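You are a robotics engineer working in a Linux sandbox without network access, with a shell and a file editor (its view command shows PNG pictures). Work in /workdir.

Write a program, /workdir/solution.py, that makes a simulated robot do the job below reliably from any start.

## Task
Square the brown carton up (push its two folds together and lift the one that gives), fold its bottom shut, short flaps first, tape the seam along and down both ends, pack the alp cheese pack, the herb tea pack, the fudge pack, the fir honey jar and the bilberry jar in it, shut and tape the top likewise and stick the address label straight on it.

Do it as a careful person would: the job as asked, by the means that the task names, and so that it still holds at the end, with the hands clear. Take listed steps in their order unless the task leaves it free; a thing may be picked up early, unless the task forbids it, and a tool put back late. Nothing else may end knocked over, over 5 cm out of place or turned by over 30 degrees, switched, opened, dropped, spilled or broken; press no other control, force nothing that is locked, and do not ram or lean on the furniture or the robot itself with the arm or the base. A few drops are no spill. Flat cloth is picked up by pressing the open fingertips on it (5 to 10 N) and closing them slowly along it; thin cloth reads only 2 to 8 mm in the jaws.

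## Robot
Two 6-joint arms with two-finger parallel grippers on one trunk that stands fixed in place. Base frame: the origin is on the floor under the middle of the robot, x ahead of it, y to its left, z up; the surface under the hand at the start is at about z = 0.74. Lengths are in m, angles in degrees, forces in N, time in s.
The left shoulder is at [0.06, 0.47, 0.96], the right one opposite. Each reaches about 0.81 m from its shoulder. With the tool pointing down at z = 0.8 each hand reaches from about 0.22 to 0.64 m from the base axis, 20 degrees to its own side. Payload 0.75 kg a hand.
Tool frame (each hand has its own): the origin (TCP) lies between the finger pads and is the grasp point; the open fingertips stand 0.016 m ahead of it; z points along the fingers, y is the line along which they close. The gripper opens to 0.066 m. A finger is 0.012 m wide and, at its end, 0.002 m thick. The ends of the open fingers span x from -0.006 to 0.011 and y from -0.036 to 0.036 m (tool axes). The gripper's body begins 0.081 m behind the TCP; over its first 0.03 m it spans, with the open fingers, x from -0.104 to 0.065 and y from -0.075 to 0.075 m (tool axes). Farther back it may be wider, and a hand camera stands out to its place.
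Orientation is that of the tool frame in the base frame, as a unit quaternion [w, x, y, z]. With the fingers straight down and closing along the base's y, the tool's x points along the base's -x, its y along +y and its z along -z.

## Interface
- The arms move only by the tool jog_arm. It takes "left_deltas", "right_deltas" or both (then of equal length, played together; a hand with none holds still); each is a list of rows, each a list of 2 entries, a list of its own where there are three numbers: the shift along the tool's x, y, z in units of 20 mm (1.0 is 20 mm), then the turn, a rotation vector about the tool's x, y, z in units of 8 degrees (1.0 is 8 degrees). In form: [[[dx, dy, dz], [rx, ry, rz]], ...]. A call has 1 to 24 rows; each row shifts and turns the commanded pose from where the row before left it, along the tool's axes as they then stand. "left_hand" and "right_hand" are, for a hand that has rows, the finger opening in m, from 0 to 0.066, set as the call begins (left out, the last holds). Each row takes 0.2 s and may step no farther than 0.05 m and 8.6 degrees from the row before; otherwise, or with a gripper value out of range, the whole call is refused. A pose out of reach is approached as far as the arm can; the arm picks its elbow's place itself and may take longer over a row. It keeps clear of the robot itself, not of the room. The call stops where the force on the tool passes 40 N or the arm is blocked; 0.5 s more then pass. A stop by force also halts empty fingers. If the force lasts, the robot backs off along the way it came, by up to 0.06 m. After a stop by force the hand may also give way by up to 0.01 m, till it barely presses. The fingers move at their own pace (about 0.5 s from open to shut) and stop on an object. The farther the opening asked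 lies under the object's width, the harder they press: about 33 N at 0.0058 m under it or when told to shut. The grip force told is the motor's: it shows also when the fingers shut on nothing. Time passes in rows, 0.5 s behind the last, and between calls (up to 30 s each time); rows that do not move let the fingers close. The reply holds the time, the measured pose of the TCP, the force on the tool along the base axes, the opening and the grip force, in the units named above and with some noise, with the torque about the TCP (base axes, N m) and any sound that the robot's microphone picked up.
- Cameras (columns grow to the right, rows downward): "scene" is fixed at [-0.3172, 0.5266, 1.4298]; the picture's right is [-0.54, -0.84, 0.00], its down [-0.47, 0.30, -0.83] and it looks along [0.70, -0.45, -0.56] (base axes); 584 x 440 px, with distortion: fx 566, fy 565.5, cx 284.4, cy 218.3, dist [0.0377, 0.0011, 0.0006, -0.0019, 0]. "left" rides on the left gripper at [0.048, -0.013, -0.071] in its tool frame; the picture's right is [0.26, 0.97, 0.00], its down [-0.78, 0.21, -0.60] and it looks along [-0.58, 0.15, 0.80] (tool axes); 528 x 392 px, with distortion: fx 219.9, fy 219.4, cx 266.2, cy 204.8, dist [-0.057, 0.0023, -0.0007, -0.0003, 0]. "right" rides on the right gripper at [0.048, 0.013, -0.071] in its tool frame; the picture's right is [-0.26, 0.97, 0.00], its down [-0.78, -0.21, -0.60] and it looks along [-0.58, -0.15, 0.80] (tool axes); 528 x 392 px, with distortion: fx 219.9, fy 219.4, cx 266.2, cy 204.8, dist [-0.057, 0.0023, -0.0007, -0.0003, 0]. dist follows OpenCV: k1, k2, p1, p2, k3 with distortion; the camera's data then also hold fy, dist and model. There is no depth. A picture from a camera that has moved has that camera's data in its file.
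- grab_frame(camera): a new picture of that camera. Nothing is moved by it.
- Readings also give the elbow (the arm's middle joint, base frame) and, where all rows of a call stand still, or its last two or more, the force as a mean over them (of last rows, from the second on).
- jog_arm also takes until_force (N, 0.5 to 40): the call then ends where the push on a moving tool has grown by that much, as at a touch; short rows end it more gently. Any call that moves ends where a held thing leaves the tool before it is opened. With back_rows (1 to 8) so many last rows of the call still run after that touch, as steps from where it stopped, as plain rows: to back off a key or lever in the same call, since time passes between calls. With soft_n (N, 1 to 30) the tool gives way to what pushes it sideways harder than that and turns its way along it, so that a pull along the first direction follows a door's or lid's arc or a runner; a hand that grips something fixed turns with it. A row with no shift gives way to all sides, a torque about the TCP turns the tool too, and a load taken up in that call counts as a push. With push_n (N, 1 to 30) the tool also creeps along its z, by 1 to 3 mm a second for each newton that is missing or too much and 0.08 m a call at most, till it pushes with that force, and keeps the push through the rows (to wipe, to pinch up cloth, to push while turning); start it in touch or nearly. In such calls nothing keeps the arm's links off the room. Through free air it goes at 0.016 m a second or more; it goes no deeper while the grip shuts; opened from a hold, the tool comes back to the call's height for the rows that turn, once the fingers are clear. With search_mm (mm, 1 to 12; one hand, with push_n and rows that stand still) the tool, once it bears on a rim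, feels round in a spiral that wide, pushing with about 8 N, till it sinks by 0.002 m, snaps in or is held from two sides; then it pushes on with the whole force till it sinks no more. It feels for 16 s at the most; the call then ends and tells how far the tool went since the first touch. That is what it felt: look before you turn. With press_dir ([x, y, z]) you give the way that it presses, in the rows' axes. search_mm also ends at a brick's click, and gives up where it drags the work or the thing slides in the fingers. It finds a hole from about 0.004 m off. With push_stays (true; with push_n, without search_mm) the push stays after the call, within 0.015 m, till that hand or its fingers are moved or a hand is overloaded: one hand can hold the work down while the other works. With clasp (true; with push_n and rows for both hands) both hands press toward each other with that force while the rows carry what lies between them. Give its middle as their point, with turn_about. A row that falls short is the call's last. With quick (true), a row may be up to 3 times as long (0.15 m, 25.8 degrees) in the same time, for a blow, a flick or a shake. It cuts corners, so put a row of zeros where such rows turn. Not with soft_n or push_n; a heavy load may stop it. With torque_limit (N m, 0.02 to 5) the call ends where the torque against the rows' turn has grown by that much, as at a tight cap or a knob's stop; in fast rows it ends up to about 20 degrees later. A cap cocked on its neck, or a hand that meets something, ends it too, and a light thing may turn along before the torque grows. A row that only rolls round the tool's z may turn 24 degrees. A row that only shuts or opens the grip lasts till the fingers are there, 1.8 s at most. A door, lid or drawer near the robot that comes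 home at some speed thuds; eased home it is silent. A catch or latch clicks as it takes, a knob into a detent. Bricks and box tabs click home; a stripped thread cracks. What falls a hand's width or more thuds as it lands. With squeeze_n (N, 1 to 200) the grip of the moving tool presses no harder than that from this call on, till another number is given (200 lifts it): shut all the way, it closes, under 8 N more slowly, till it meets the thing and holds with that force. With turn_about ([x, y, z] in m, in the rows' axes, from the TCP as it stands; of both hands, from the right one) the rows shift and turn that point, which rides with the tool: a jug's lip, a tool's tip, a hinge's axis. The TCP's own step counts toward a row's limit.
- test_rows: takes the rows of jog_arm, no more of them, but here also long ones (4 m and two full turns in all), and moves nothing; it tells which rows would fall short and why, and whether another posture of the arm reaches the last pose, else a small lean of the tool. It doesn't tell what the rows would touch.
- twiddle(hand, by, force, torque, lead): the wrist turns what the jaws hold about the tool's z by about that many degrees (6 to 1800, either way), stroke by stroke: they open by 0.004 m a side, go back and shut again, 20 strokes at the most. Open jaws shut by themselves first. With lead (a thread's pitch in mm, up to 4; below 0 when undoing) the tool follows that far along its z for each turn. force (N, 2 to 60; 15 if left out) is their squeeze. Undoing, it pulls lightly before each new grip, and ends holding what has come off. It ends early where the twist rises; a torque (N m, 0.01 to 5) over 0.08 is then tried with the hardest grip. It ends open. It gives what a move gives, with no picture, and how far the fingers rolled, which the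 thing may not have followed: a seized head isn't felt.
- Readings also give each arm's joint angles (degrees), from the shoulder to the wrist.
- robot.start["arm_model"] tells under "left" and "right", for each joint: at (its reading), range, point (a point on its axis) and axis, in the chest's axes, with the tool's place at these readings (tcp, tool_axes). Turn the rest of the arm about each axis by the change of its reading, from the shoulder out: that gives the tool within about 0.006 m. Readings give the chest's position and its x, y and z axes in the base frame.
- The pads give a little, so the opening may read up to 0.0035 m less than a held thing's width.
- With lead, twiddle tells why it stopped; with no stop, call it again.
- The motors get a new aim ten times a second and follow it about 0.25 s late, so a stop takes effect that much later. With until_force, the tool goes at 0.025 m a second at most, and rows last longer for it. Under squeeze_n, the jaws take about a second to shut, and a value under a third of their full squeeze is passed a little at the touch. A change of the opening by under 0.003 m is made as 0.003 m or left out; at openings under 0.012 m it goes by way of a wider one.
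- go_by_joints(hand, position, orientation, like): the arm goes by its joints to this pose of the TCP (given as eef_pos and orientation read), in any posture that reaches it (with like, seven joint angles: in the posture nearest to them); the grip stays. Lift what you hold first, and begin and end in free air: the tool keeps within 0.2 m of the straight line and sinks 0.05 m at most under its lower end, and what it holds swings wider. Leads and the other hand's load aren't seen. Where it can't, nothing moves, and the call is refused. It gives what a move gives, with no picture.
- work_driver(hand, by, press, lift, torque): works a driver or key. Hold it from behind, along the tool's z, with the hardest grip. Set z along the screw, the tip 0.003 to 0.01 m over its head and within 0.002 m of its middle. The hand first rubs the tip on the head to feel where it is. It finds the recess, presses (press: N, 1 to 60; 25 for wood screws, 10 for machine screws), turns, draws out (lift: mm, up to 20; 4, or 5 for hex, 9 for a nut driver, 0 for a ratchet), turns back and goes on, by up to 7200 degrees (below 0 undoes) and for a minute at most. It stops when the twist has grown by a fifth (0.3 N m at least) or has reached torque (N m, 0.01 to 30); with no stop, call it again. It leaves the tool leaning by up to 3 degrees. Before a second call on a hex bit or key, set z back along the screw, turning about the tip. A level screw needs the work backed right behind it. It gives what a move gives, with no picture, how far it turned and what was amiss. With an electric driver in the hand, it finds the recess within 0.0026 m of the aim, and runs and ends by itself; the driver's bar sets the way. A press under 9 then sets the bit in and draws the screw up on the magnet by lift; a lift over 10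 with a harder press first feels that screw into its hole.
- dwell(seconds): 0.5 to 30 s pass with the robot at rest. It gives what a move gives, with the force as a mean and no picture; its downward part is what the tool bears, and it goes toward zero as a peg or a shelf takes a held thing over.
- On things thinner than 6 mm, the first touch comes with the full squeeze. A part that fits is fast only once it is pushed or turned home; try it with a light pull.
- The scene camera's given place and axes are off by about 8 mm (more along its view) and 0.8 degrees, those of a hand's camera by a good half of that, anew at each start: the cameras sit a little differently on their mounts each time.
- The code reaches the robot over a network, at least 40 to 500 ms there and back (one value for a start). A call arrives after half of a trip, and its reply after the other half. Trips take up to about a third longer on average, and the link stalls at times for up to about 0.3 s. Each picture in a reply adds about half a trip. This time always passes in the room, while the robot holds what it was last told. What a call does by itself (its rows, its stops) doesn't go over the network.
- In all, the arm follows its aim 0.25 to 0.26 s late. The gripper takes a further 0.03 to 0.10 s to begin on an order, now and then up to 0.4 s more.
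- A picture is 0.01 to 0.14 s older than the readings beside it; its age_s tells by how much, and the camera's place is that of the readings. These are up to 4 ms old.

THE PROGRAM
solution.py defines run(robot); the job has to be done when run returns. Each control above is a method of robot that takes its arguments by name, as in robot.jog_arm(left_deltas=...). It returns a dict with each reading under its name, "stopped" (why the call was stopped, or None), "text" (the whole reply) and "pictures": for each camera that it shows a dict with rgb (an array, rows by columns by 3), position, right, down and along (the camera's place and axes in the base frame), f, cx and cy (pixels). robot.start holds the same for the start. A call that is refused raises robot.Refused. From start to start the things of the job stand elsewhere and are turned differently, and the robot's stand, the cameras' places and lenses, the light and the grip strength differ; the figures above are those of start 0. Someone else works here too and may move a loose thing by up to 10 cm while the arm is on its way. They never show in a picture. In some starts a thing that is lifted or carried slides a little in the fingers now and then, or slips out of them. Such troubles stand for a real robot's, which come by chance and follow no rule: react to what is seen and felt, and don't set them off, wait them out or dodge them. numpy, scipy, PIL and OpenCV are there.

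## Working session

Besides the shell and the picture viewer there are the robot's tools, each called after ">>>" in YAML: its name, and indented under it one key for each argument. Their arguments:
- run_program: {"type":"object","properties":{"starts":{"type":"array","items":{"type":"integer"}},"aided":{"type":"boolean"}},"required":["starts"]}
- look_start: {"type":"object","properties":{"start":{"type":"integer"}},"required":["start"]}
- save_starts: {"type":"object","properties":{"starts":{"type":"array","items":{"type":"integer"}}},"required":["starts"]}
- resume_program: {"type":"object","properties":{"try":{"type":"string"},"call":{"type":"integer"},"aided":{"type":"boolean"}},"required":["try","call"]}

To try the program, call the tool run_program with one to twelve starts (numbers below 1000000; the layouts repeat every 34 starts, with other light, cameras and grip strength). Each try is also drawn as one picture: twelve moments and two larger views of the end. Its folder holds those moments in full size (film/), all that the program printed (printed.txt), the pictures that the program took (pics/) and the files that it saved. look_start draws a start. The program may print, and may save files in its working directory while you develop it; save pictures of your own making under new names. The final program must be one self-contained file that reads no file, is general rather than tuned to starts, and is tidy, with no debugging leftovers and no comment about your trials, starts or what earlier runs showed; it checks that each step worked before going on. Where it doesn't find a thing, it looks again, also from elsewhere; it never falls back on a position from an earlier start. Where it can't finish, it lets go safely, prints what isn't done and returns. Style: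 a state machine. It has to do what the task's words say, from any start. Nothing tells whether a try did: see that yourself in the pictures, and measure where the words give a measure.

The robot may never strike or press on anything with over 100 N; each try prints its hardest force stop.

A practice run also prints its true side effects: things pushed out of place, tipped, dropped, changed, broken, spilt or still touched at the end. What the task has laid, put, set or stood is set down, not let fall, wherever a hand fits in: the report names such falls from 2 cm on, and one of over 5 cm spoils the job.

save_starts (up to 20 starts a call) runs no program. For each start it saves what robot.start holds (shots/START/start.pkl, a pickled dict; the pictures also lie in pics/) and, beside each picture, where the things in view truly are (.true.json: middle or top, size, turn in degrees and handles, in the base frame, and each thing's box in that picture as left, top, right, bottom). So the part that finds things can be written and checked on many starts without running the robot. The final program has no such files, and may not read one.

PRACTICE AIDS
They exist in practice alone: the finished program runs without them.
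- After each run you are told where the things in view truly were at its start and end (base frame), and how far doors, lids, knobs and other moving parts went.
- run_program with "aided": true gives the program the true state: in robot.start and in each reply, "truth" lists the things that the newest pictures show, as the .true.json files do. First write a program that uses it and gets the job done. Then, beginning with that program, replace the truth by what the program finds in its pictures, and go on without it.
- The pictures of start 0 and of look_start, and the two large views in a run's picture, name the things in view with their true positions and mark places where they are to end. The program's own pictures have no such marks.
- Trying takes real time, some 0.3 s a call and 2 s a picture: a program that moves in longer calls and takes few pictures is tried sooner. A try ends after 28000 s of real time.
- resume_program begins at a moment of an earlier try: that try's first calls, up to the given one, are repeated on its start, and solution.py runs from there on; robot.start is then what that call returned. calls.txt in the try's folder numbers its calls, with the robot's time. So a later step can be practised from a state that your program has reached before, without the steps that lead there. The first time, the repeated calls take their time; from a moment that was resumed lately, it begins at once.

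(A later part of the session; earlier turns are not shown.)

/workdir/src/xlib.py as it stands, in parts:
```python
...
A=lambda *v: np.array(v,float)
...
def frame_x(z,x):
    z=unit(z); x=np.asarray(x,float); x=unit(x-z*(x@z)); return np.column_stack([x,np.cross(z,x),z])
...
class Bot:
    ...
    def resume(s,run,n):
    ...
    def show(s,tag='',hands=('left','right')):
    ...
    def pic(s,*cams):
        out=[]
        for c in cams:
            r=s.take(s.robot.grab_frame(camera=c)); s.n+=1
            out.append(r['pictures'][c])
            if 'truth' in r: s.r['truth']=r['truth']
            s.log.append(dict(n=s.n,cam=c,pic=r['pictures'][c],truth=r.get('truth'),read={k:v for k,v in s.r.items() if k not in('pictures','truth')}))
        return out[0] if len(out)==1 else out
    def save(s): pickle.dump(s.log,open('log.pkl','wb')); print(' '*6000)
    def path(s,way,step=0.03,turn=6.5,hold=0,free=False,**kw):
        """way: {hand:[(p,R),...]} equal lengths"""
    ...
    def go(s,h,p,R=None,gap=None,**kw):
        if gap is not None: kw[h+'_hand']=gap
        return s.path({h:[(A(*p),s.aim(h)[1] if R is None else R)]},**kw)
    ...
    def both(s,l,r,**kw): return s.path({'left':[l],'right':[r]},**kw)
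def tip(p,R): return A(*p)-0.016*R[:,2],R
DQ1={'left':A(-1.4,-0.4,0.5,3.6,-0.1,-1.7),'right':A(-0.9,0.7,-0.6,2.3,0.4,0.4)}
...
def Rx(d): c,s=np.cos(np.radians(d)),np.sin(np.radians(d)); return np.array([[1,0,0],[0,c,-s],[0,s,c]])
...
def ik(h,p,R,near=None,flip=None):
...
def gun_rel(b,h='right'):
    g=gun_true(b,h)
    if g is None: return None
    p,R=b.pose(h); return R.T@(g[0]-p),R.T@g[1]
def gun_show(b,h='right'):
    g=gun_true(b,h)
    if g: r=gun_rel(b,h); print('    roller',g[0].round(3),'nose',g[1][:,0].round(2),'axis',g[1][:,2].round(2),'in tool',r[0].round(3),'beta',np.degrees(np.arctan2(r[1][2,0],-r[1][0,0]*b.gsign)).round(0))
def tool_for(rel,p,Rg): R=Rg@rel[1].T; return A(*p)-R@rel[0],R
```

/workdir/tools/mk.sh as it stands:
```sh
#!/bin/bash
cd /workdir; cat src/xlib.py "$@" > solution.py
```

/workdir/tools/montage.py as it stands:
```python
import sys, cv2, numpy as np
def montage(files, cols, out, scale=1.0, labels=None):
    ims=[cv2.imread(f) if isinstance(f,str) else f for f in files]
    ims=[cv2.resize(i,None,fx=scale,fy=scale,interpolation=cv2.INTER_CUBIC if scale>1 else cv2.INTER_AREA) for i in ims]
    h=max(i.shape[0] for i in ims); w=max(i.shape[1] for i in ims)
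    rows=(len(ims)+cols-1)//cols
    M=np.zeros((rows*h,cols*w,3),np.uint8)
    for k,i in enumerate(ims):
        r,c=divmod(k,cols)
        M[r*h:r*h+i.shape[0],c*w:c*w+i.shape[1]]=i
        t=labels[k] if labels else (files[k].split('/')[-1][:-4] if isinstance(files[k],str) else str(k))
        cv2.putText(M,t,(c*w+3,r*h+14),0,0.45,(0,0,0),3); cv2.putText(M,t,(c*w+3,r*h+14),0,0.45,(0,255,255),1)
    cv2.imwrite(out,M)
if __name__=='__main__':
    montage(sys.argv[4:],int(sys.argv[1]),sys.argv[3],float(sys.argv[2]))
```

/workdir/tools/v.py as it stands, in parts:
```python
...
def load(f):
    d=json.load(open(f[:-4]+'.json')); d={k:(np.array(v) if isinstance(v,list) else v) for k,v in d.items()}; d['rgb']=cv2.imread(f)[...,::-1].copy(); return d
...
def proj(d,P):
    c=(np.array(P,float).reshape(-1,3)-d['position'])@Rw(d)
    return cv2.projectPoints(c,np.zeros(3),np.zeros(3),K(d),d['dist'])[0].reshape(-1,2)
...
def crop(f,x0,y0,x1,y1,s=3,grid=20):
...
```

View /workdir/tmp/m.png

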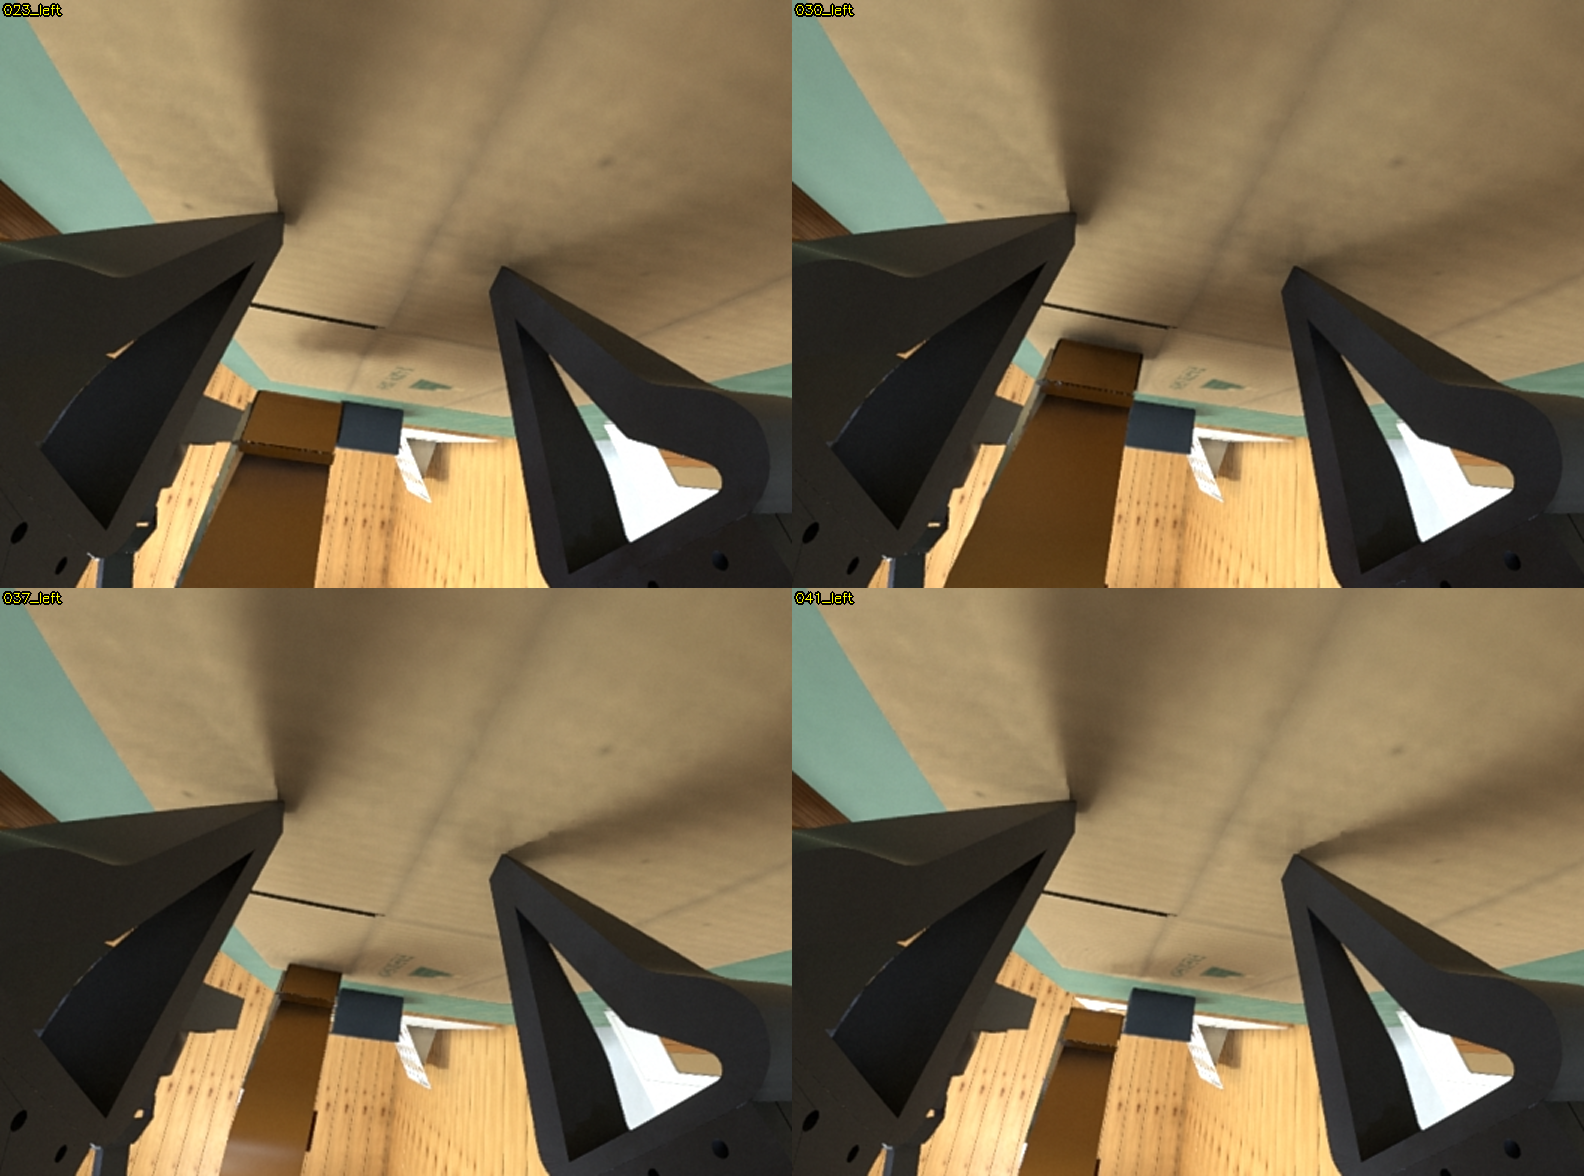

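```bash
cd /workdir; cat > tmp/g.py <<'E'
import sys; sys.path.insert(0,'tools')
from v import *
import glob
for f in sorted(glob.glob('runs/006_start1/pics/*right.png'))[1:]:
    d=load(f); print(f[-13:],d['position'],d['along'],proj(d,[0.57,-0.33,0.77]))
E
python3 tmp/g.py; python3 tools/montage.py 4 0.75 tmp/m.png $(ls runs/006_start1/pics/*right.png | tail -12)
```

```text
061_right.png [ 0.2541 -0.1843  0.9779] [ 0.4739  0.4788 -0.739 ] [[125.3736 -36.6255]]
063_right.png [ 0.2156 -0.0643  0.9892] [ 0.6116  0.3008 -0.7318] [[46.69   55.6256]]
066_right.png [ 0.5502 -0.282   1.0925] [-0.2254  0.5655 -0.7934] [[275.9559 -13.6747]]
068_right.png [ 0.2418 -0.1293  0.9695] [ 0.542   0.3808 -0.7491] [[53.146  26.1051]]
071_right.png [ 0.3542 -0.2401  0.9803] [ 0.0739  0.6683 -0.7402] [[-102.1741  393.7363]]
073_right.png [ 0.2785 -0.1437  1.0398] [ 0.3668  0.2985 -0.8812] [[262.6934 -28.6589]]
076_right.png [ 0.2484 -0.1356  1.0258] [ 0.4944  0.3263 -0.8057] [[267.5965 -26.1181]]
078_right.png [ 0.4277 -0.2191  0.9519] [ 0.0291  0.7733 -0.6335] [[ -851.9617 -8440.8892]]
080_right.png [ 0.4345 -0.3322  1.0099] [-0.1438  0.7362 -0.6612] [[ 54.1201 -32.2619]]
083_right.png [ 0.2998 -0.1977  1.0651] [ 0.2761  0.5055 -0.8174] [[ -2.2705 165.7183]]
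085_right.png [ 0.4245 -0.0907  1.0354] [ 0.012   0.3168 -0.9484] [[ 389.4586 -120.9348]]
088_right.png [ 0.2225 -0.0182  0.9826] [ 0.6826 -0.0756 -0.7269] [[174.2355 328.8524]]
090_right.png [ 0.3303 -0.0239  1.0877] [ 0.1504 -0.0302 -0.9882] [[224.1156 403.0599]]
092_right.png [ 0.3011 -0.2007  1.1144] [ 0.2157  0.5038 -0.8365] [[ 65.1663 363.2321]]
095_right.png [ 0.2707 -0.0893  1.0561] [ 0.4224  0.2567 -0.8693] [[ 51.2697 106.6638]]
097_right.png [ 0.2769 -0.2716  1.003 ] [ 0.362   0.6551 -0.6632] [[293.6691 -67.0678]]
099_right.png [ 0.2607 -0.1722  1.0287] [ 0.4484  0.3939 -0.8024] [[95.4778 43.0272]]
102_right.png [ 0.2576 -0.1585  1.0412] [ 0.4131  0.4523 -0.7905] [[75.1767 14.3372]]
104_right.png [ 0.271  -0.1269  1.0663] [ 0.3058  0.4422 -0.8431] [[-34.398  228.3555]]
106_right.png [ 0.4551 -0.2903  1.0157] [-0.0367  0.7715 -0.6351] [[ 425.5715 -117.4642]]
109_right.png [ 0.273  -0.1714  1.0303] [ 0.3787  0.4077 -0.8309] [[63.814  50.1879]]
111_right.png [ 0.3748 -0.2226  1.0219] [ 0.0995  0.5906 -0.8008] [[ 392.3995 -114.1254]]
```

View /workdir/tmp/m.png

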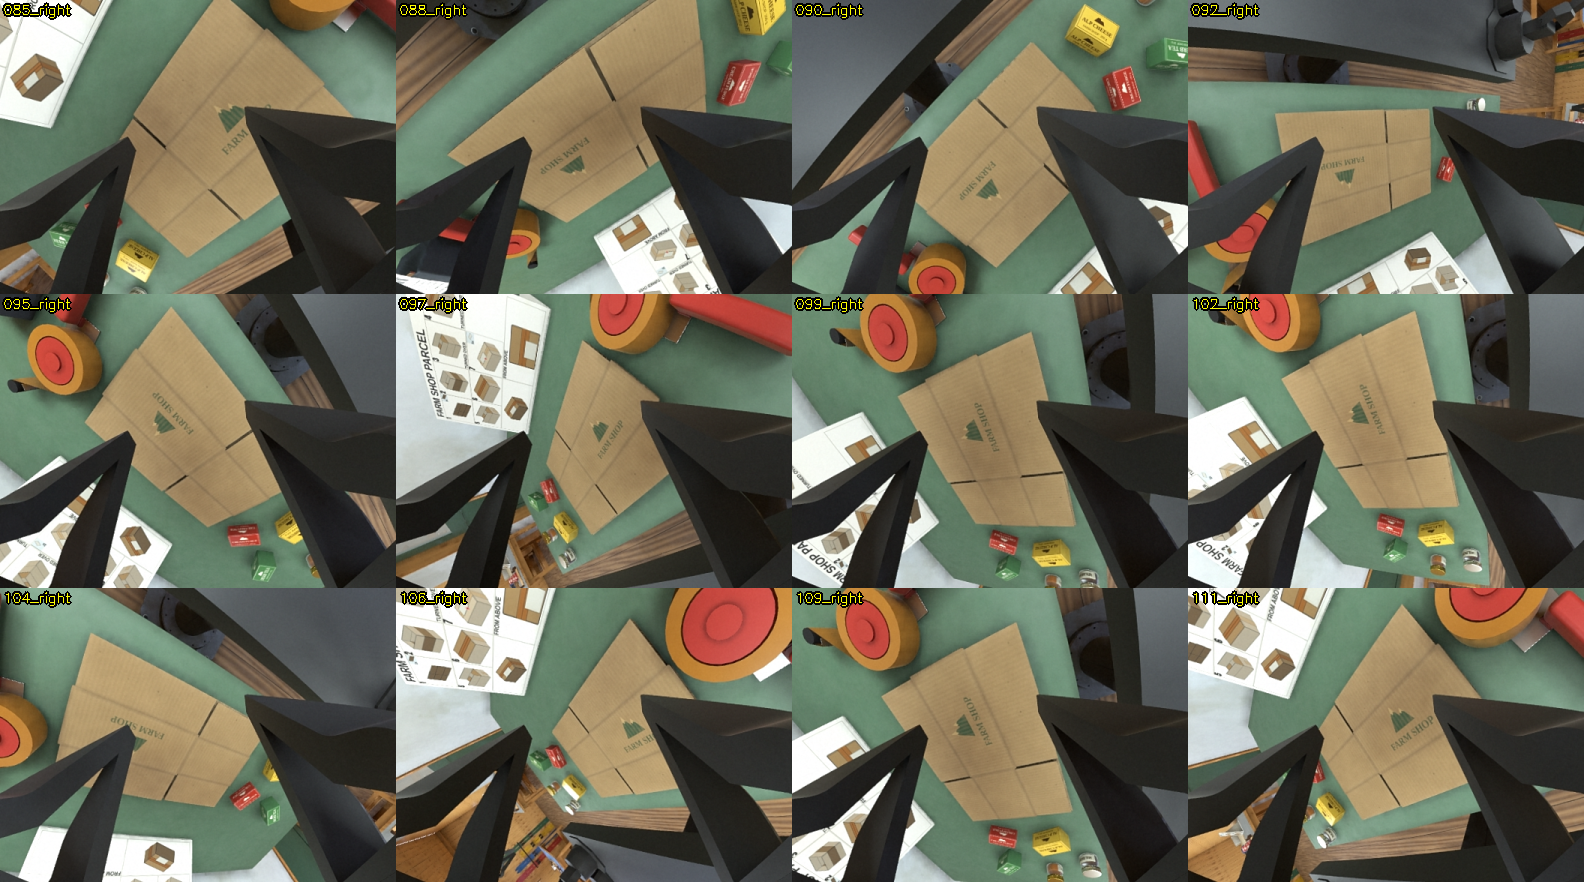

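```bash
cd /workdir; python3 tools/montage.py 4 0.75 tmp/m.png $(ls runs/003_start1/pics/*right.png runs/004_start1/pics/*right.png runs/005_start1/pics/*right.png runs/011_start1/pics/*right.png| grep -v 000_ | head -24)
```

```text
(no output)
```

View /workdir/tmp/m.png

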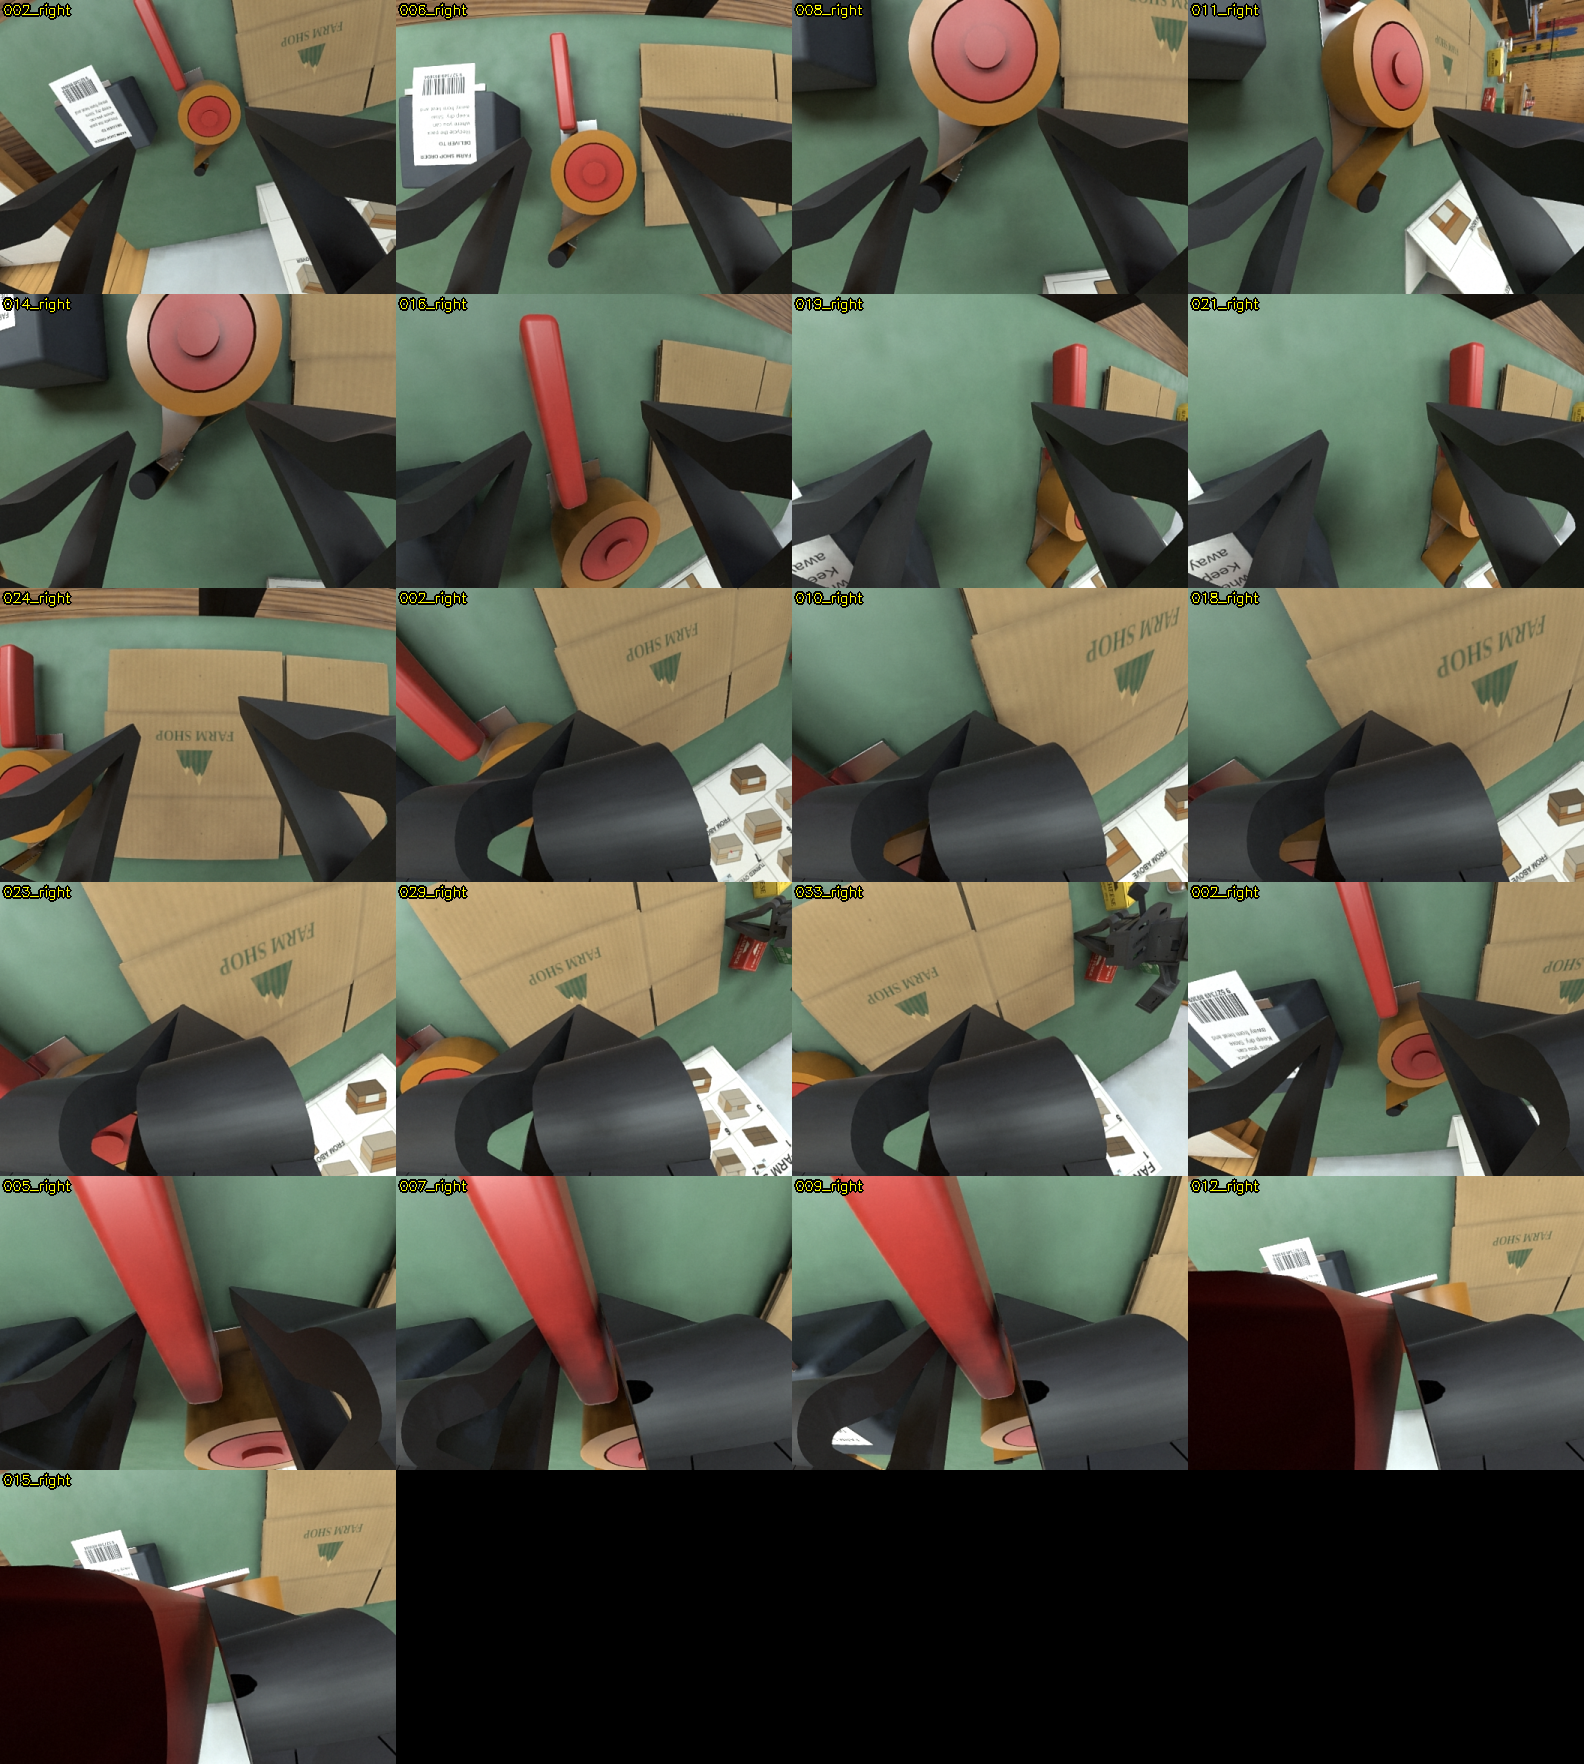

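```bash
cd /workdir; cat > tmp/g.py <<'E'
import sys; sys.path.insert(0,'tools')
from v import *
ims=[crop('runs/003_start1/pics/008_right.png',120,120,300,300,4,0),crop('runs/003_start1/pics/011_right.png',160,120,340,300,4,0),crop('runs/003_start1/pics/014_right.png',140,120,320,300,4,0),crop('runs/003_start1/pics/006_right.png',170,190,350,370,4,0)]
ims=[np.clip((i/255.)**0.7*255,0,255).astype(np.uint8) for i in ims]
cv2.imwrite('tmp/m.png',np.vstack([np.hstack(ims[:2]),np.hstack(ims[2:])]))
E
python3 tmp/g.py
```

```text
[ WARN:0@0.008] global loadsave.cpp:275 findDecoder imread_('runs/003_start1/pics/008_right.png'): can't open/read file: check file path/integrity
Traceback (most recent call last):
  File "/workdir/tmp/g.py", line 3, in <module>
    ims=[crop('runs/003_start1/pics/008_right.png',120,120,300,300,4,0),crop('runs/003_start1/pics/011_right.png',160,120,340,300,4,0),crop('runs/003_start1/pics/014_right.png',140,120,320,300,4,0),crop('runs/003_start1/pics/006_right.png',170,190,350,370,4,0)]
         ~~~~^^^^^^^^^^^^^^^^^^^^^^^^^^^^^^^^^^^^^^^^^^^^^^^^^^^^^^^^^^
  File "/workdir/tools/v.py", line 29, in crop
    im=cv2.resize(im[y0:y1,x0:x1],None,fx=s,fy=s,interpolation=cv2.INTER_CUBIC)
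                  ~~^^^^^^^^^^^^^
TypeError: 'NoneType' object is not subscriptable
```

View /workdir/tmp/m.png

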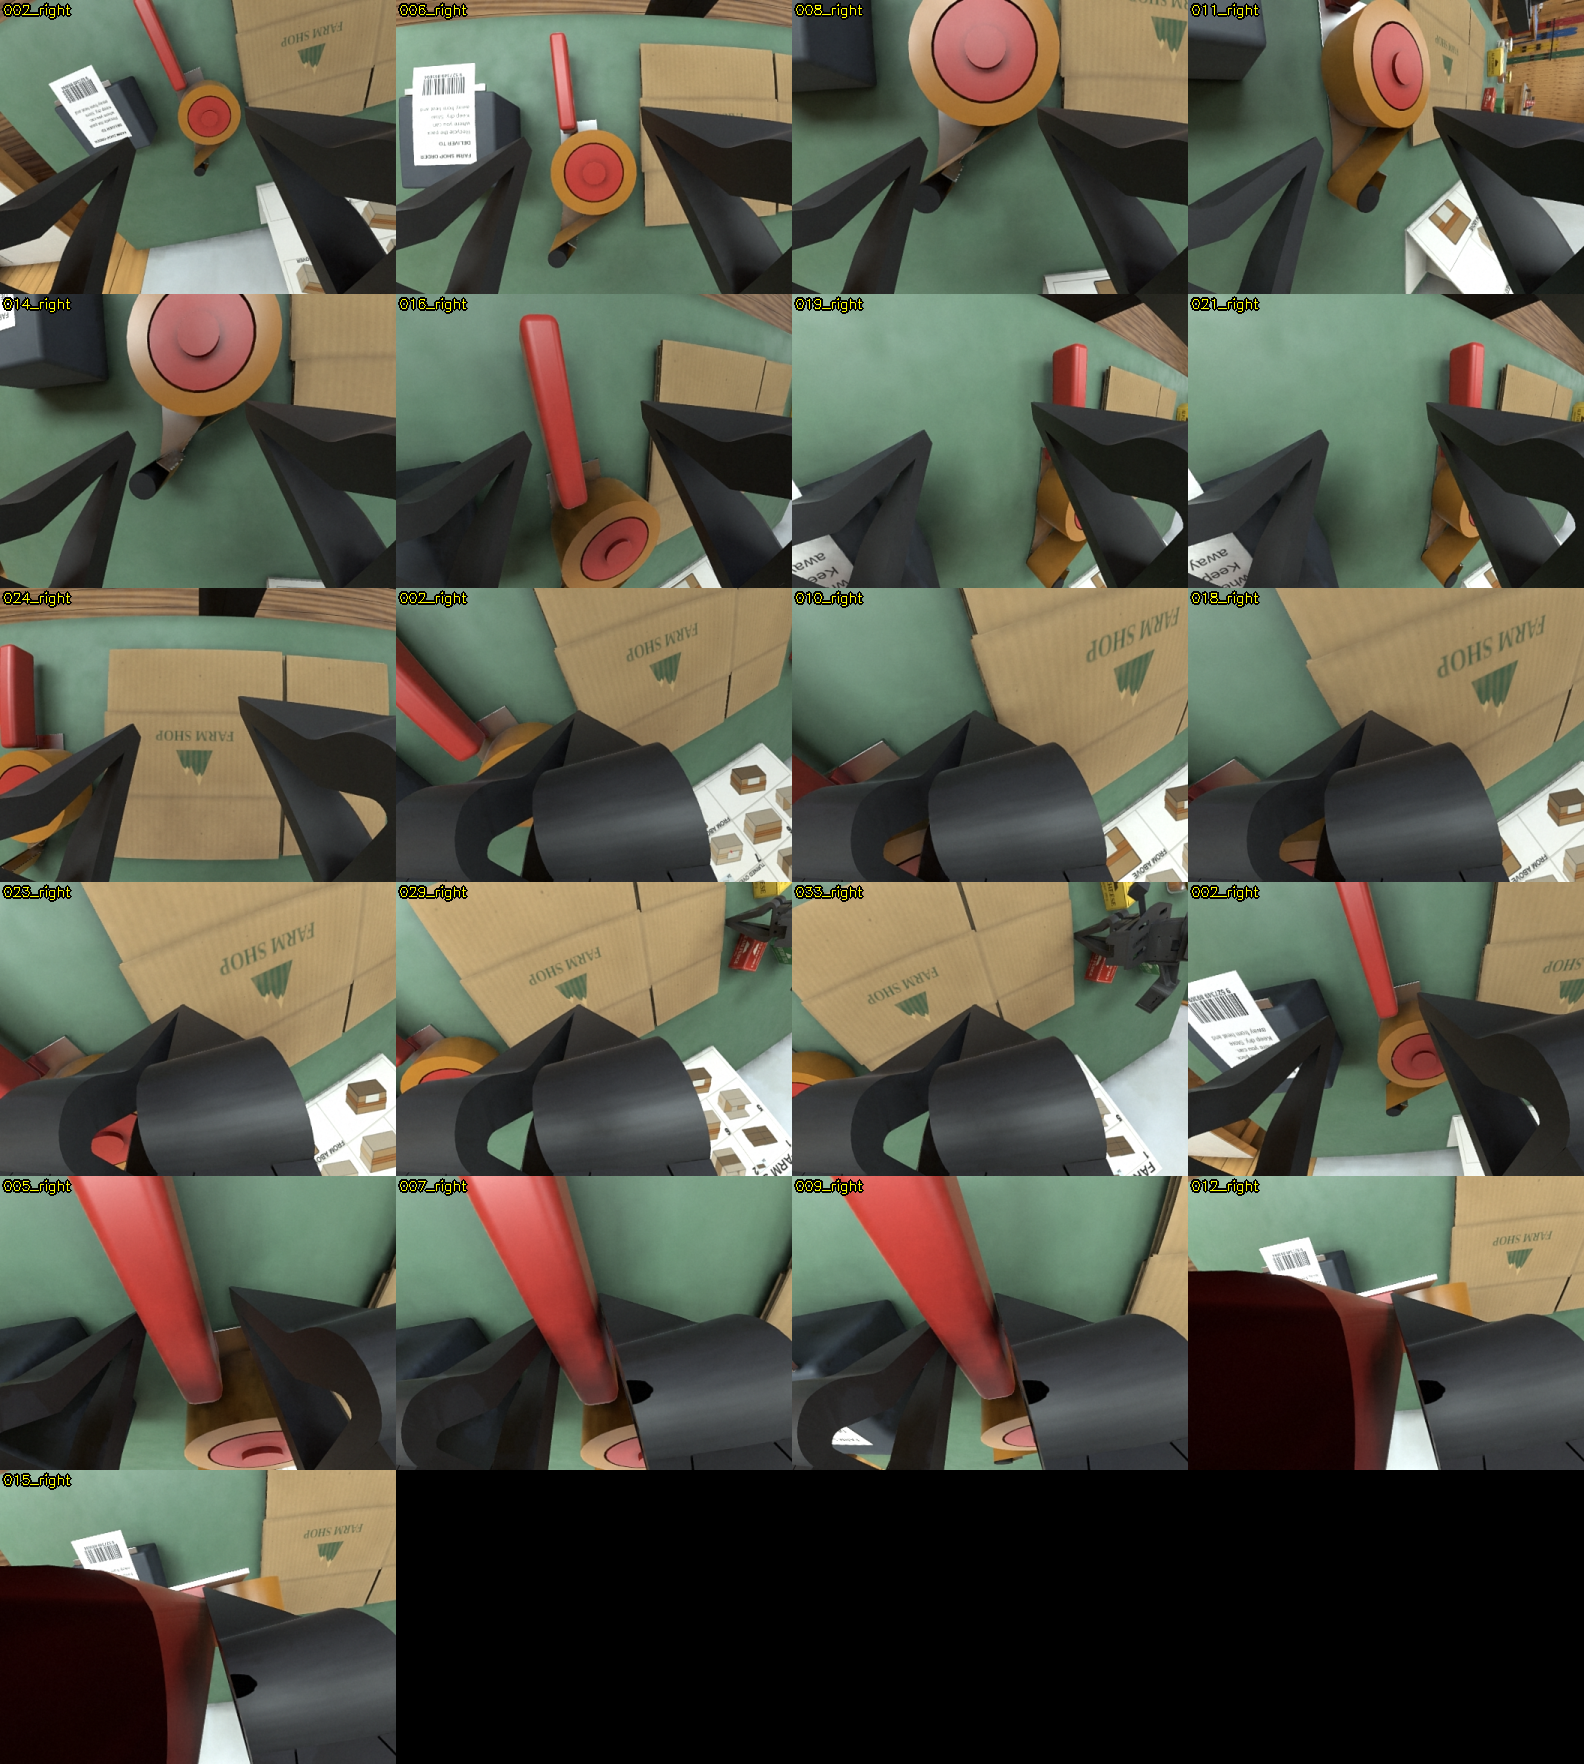

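```bash
cd /workdir; rm tmp/m.png; sed -i 's/003_start1/004_start1/g' tmp/g.py; python3 tmp/g.py
```

```text
(no output)
```

View /workdir/tmp/m.png

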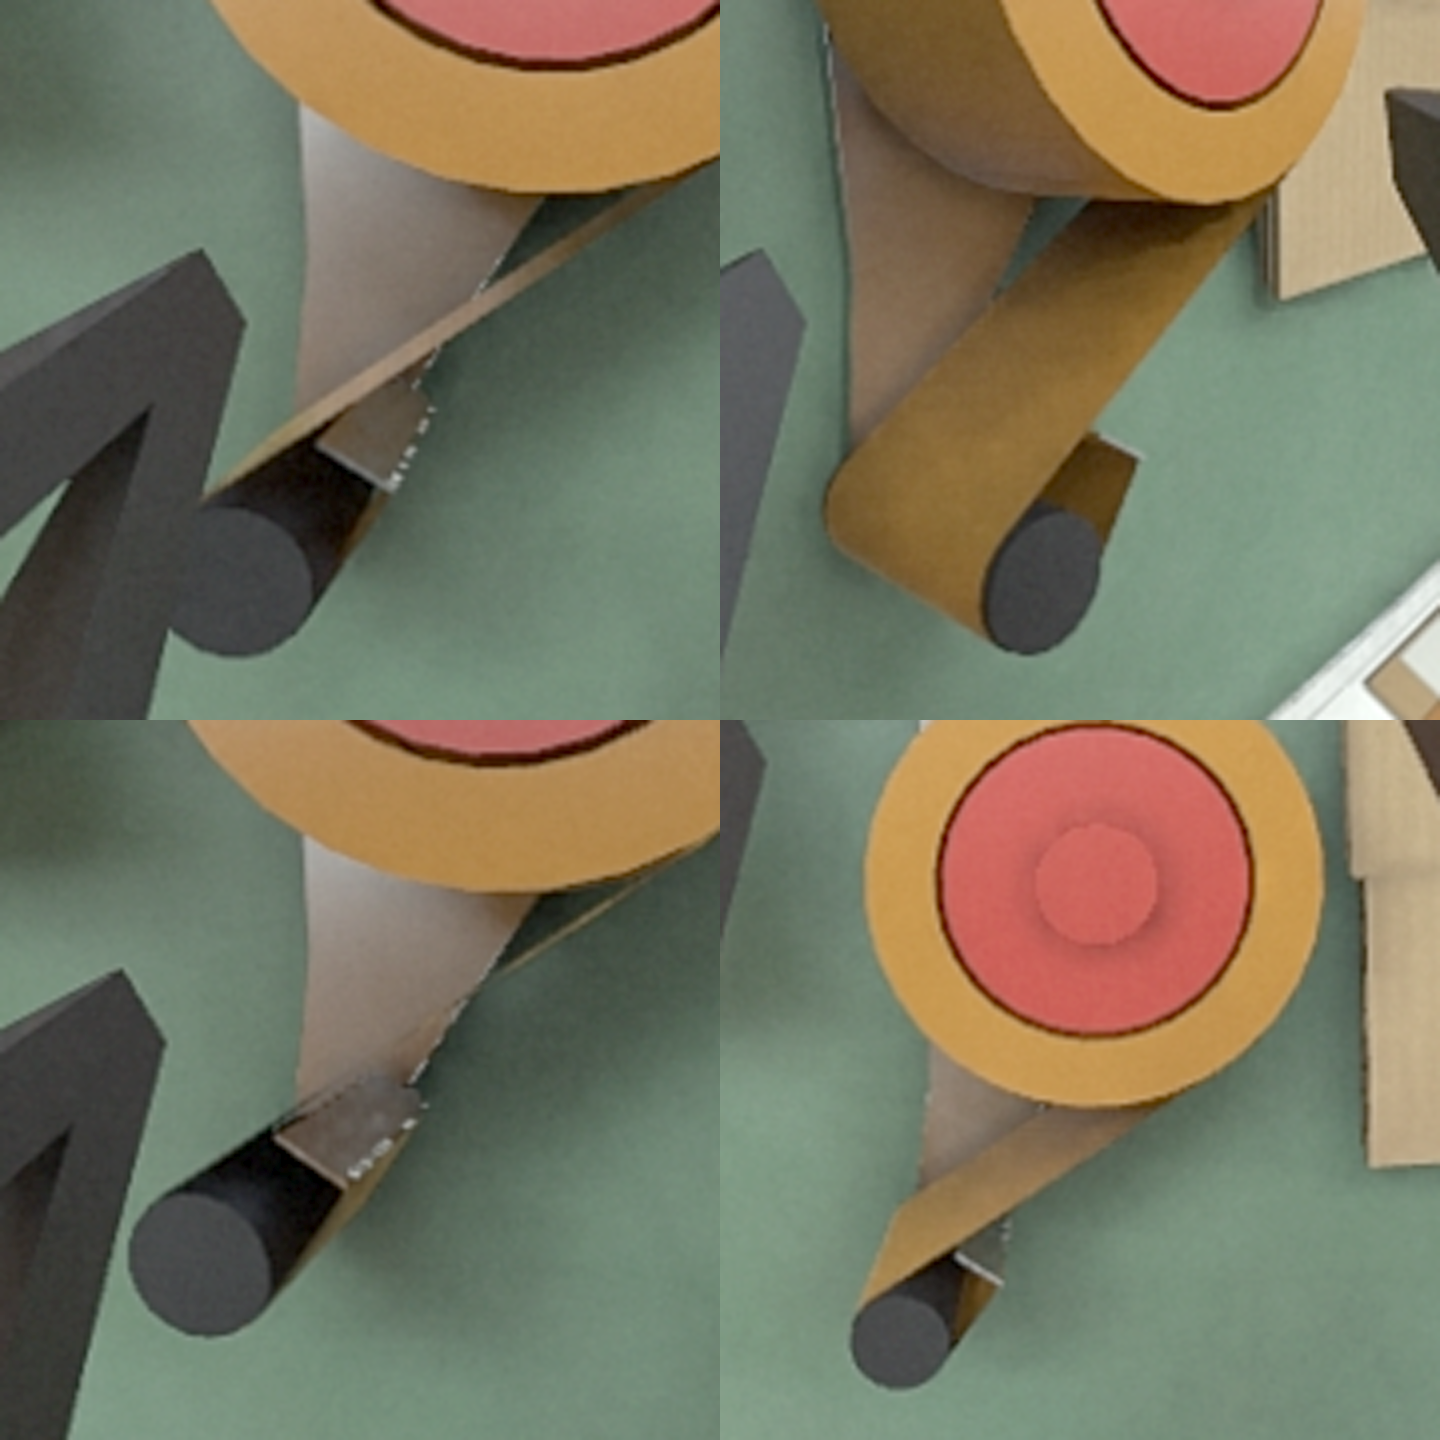

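```bash
cd /workdir; cat > exp/e6.py <<'E'
def GR(lean): return Rx(lean)@np.column_stack([-Z,Y,X])   # lean>0: handle toward -y (leading)
def run(robot):
    b=Bot(robot,DQ1).resume('011_start1',12); b.gsign=1
    b.pic('right','scene'); rel=gun_rel(b)
    RL=Rx(-30)@frame_x(-Z,Y)
    b.both(tip((0.40,0.16,0.80),RL),tool_for(rel,(0.41,-0.2,0.83),GR(0)),hold=2,free=True,step=0.02); b.pic('right'); gun_show(b); rel=gun_rel(b)
    b.go('left',*tip((0.40,0.16,0.746),RL),hold=1)
    for lean,z,y0,y1 in [(15,0.748,-0.06,-0.12),(45,0.755,-0.06,-0.12),(0,0.755,-0.12,-0.06),(-20,0.755,-0.10,-0.16),(-38,0.755,-0.10,-0.16)]:
        b.go('right',*tool_for(rel,(0.41,y0,0.80),GR(lean)),hold=1,step=0.02)
        b.go('right',*tool_for(rel,(0.41,y0,z),GR(lean)),hold=4,step=0.008); b.show(lean,['right']); gun_show(b)
        b.go('right',*tool_for(rel,(0.41,y1,z),GR(lean)),hold=2,step=0.006); b.show(lean,['right']); gun_show(b)
        b.go('right',*tool_for(rel,(0.41,y1,0.80),GR(lean)),hold=2,step=0.008); b.show(lean,['right']); b.pic('left')
    b.save()
E
tools/mk.sh exp/e6.py
```

```text
(no output)
```

>>> resume_program:
  try: "011_start1"
  call: 12
  aided: true

```text
start 1: the program crashed; ended at 20 s after 2 calls; force stops 0; side effects: w tape gun is still touched; picture: runs/013_start1/film.png
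truly, at the start (base frame, m): brown carton middle [0.418, 0.085, 0.742], turned -90.0 degrees; alp cheese pack middle [0.353, 0.302, 0.761], turned 19.0 degrees; brown carton inside top [0.368, 0.085, 0.828], turned -90.0 degrees; herb tea pack middle [0.52, 0.42, 0.762], turned -135.0 degrees; fudge pack middle [0.486, 0.273, 0.756], turned 155.0 degrees; fir honey jar middle [0.382, 0.494, 0.764], turned -117.0 degrees; bilberry jar middle [0.268, 0.436, 0.764], turned 41.0 degrees; address label middle [0.393, -0.45, 0.815], turned -90.0 degrees; brown carton back bottom flap middle [0.319, -0.085, 0.752], turned to 0.0 degrees (shut 90.0, open 0.0); brown carton back wall middle [0.418, -0.085, 0.752], turned to 178.0 degrees (shut 90.0, open 0.0); brown carton front bottom flap middle [0.319, 0.085, 0.742], turned to 0.0 degrees (shut 90.0, open 0.0); brown carton left bottom flap middle [0.323, 0.12, 0.749], turned to 0.0 degrees (shut 90.0, open 0.0); brown carton left wall middle [0.418, 0.12, 0.749], turned to 2.0 degrees (shut 90.0, open 0.0); brown carton back top flap middle [0.517, -0.085, 0.752], turned to 0.0 degrees (shut 90.0, open 0.0); brown carton front top flap middle [0.517, 0.085, 0.742], turned to 0.0 degrees (shut 90.0, open 0.0); brown carton left top flap middle [0.513, 0.12, 0.749], turned to 0.0 degrees (shut 90.0, open 0.0)
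truly, at the end (base frame, m): brown carton middle [0.418, 0.085, 0.742], turned -90.0 degrees; alp cheese pack middle [0.353, 0.302, 0.761], turned 19.0 degrees; brown carton inside top [0.368, 0.085, 0.828], turned -90.0 degrees; herb tea pack middle [0.52, 0.42, 0.762], turned -135.0 degrees; fudge pack middle [0.486, 0.273, 0.756], turned 155.0 degrees; fir honey jar middle [0.382, 0.494, 0.764], turned -117.0 degrees; bilberry jar middle [0.268, 0.436, 0.764], turned 41.0 degrees; address label middle [0.393, -0.45, 0.815], turned -90.0 degrees; red tape gun middle [0.412, -0.297, 0.933], turned 6.0 degrees; label feeder middle [0.419, -0.45, 0.777], turned -90.0 degrees; brown carton left bottom flap middle [0.323, 0.12, 0.749], turned to 0.0 degrees (shut 90.0, open 0.0); brown carton left wall middle [0.418, 0.12, 0.749], turned to 2.0 degrees (shut 90.0, open 0.0); brown carton right wall middle [0.418, -0.12, 0.745], turned to 2.0 degrees (shut 90.0, open 0.0); brown carton right bottom flap middle [0.323, -0.12, 0.745], turned to -0.0 degrees (shut 90.0, open 0.0); brown carton front bottom flap middle [0.319, 0.085, 0.742], turned to 0.0 degrees (shut 90.0, open 0.0); brown carton back wall middle [0.418, -0.085, 0.752], turned to 178.0 degrees (shut 90.0, open 0.0)
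truly, parts that move: brown carton back bottom flap turns from 90 (shut) to 0 (open) degrees: 0 at the start, 0 to 0 on the way, 0 at the end; brown carton back wall turns from 90 (shut) to 0 (open) degrees: 178 at the start, 178 to 178 on the way, 178 at the end; brown carton front bottom flap turns from 90 (shut) to 0 (open) degrees: 0 at the start, 0 to 0 on the way, 0 at the end; brown carton left bottom flap turns from 90 (shut) to 0 (open) degrees: 0 at the start, 0 to 0 on the way, 0 at the end; brown carton left wall turns from 90 (shut) to 0 (open) degrees: 2 at the start, 2 to 2 on the way, 2 at the end; brown carton back top flap turns from 90 (shut) to 0 (open) degrees: 0 at the start, 0 to 0 on the way, 0 at the end; brown carton front top flap turns from 90 (shut) to 0 (open) degrees: 0 at the start, 0 to 0 on the way, 0 at the end; brown carton left top flap turns from 90 (shut) to 0 (open) degrees: 0 at the start, 0 to 0 on the way, 0 at the end
                                                                                                                                                                                                                                                                                                                                                                                                                                                                                                                                                                                                                                                                                                                                                                                                                                                                                                                                                                                                                                                                                                                                                                                                                                                                                                                                                                                                                                                   
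Traceback (most recent call last):
  File "solution.py", line 184, in run
    b.both(tip((0.40,0.16,0.80),RL),tool_for(rel,(0.41,-0.2,0.83),GR(0)),hold=2,free=True,step=0.02); b.pic('right'); gun_show(b); rel=gun_rel(b)
    ~~~~~~^^^^^^^^^^^^^^^^^^^^^^^^^^^^^^^^^^^^^^^^^^^^^^^^^^^^^^^^^^^^^^^^^^^^^^^^^^^^^^^^^^^^^^^^^^
  File "solution.py", line 122, in both
    def both(s,l,r,**kw): return s.path({'left':[l],'right':[r]},**kw)
                                 ~~~~~~^^^^^^^^^^^^^^^^^^^^^^^^^^^^^^^
  File "solution.py", line 83, in path
    if m<0: s.save(); raise RuntimeError(f'unreachable {h} row {i}/{len(seq[h])} {p} q={q} m={m}')
                      ^^^^^^^^^^^^^^^^^^^^^^^^^^^^^^^^^^^^^^^^^^^^^^^^^^^^^^^^^^^^^^^^^^^^^^^^^^^^
RuntimeError: unreachable right row 14/15 [ 0.4062 -0.1633  1.0416] q=[ 34.7312  46.3385  26.151   21.5801 131.7659  46.061 ] m=-5.765858133020117
```

```bash
cd /workdir; cat > tmp/g.py <<'E'
exec(open('src/xlib.py').read())
def GR(lean): return Rx(lean)@np.column_stack([-Z,Y,X])
rel=(A(-0.108,-0.034,0.181),np.column_stack([A(-0.5,0,0.866),Y,np.cross(A(-0.5,0,0.866),Y)]))
for x in (0.33,0.36,0.39):
  for lean,z,y0,y1 in [(15,0.748,-0.06,-0.12),(45,0.755,-0.06,-0.12),(0,0.755,-0.12,-0.06),(-20,0.755,-0.10,-0.16),(-38,0.755,-0.10,-0.16)]:
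    print(x,lean,[ik('right',*tool_for(rel,(x,y,0.8),GR(lean)))[1].round() for y in(y0,y1)])
E
python3 tmp/g.py
```

```text
0.33 15 [np.float64(25.0), np.float64(27.0)]
0.33 45 [np.float64(42.0), np.float64(37.0)]
0.33 0 [np.float64(11.0), np.float64(-15.0)]
0.33 -20 [np.float64(-71.0), np.float64(-25.0)]
0.33 -38 [np.float64(-139.0), np.float64(-88.0)]
0.36 15 [np.float64(21.0), np.float64(23.0)]
0.36 45 [np.float64(39.0), np.float64(35.0)]
0.36 0 [np.float64(4.0), np.float64(-33.0)]
0.36 -20 [np.float64(-88.0), np.float64(-43.0)]
0.36 -38 [np.float64(-154.0), np.float64(-105.0)]
0.39 15 [np.float64(13.0), np.float64(19.0)]
0.39 45 [np.float64(36.0), np.float64(32.0)]
0.39 0 [np.float64(-13.0), np.float64(-52.0)]
0.39 -20 [np.float64(-106.0), np.float64(-62.0)]
0.39 -38 [np.float64(-170.0), np.float64(-122.0)]
```

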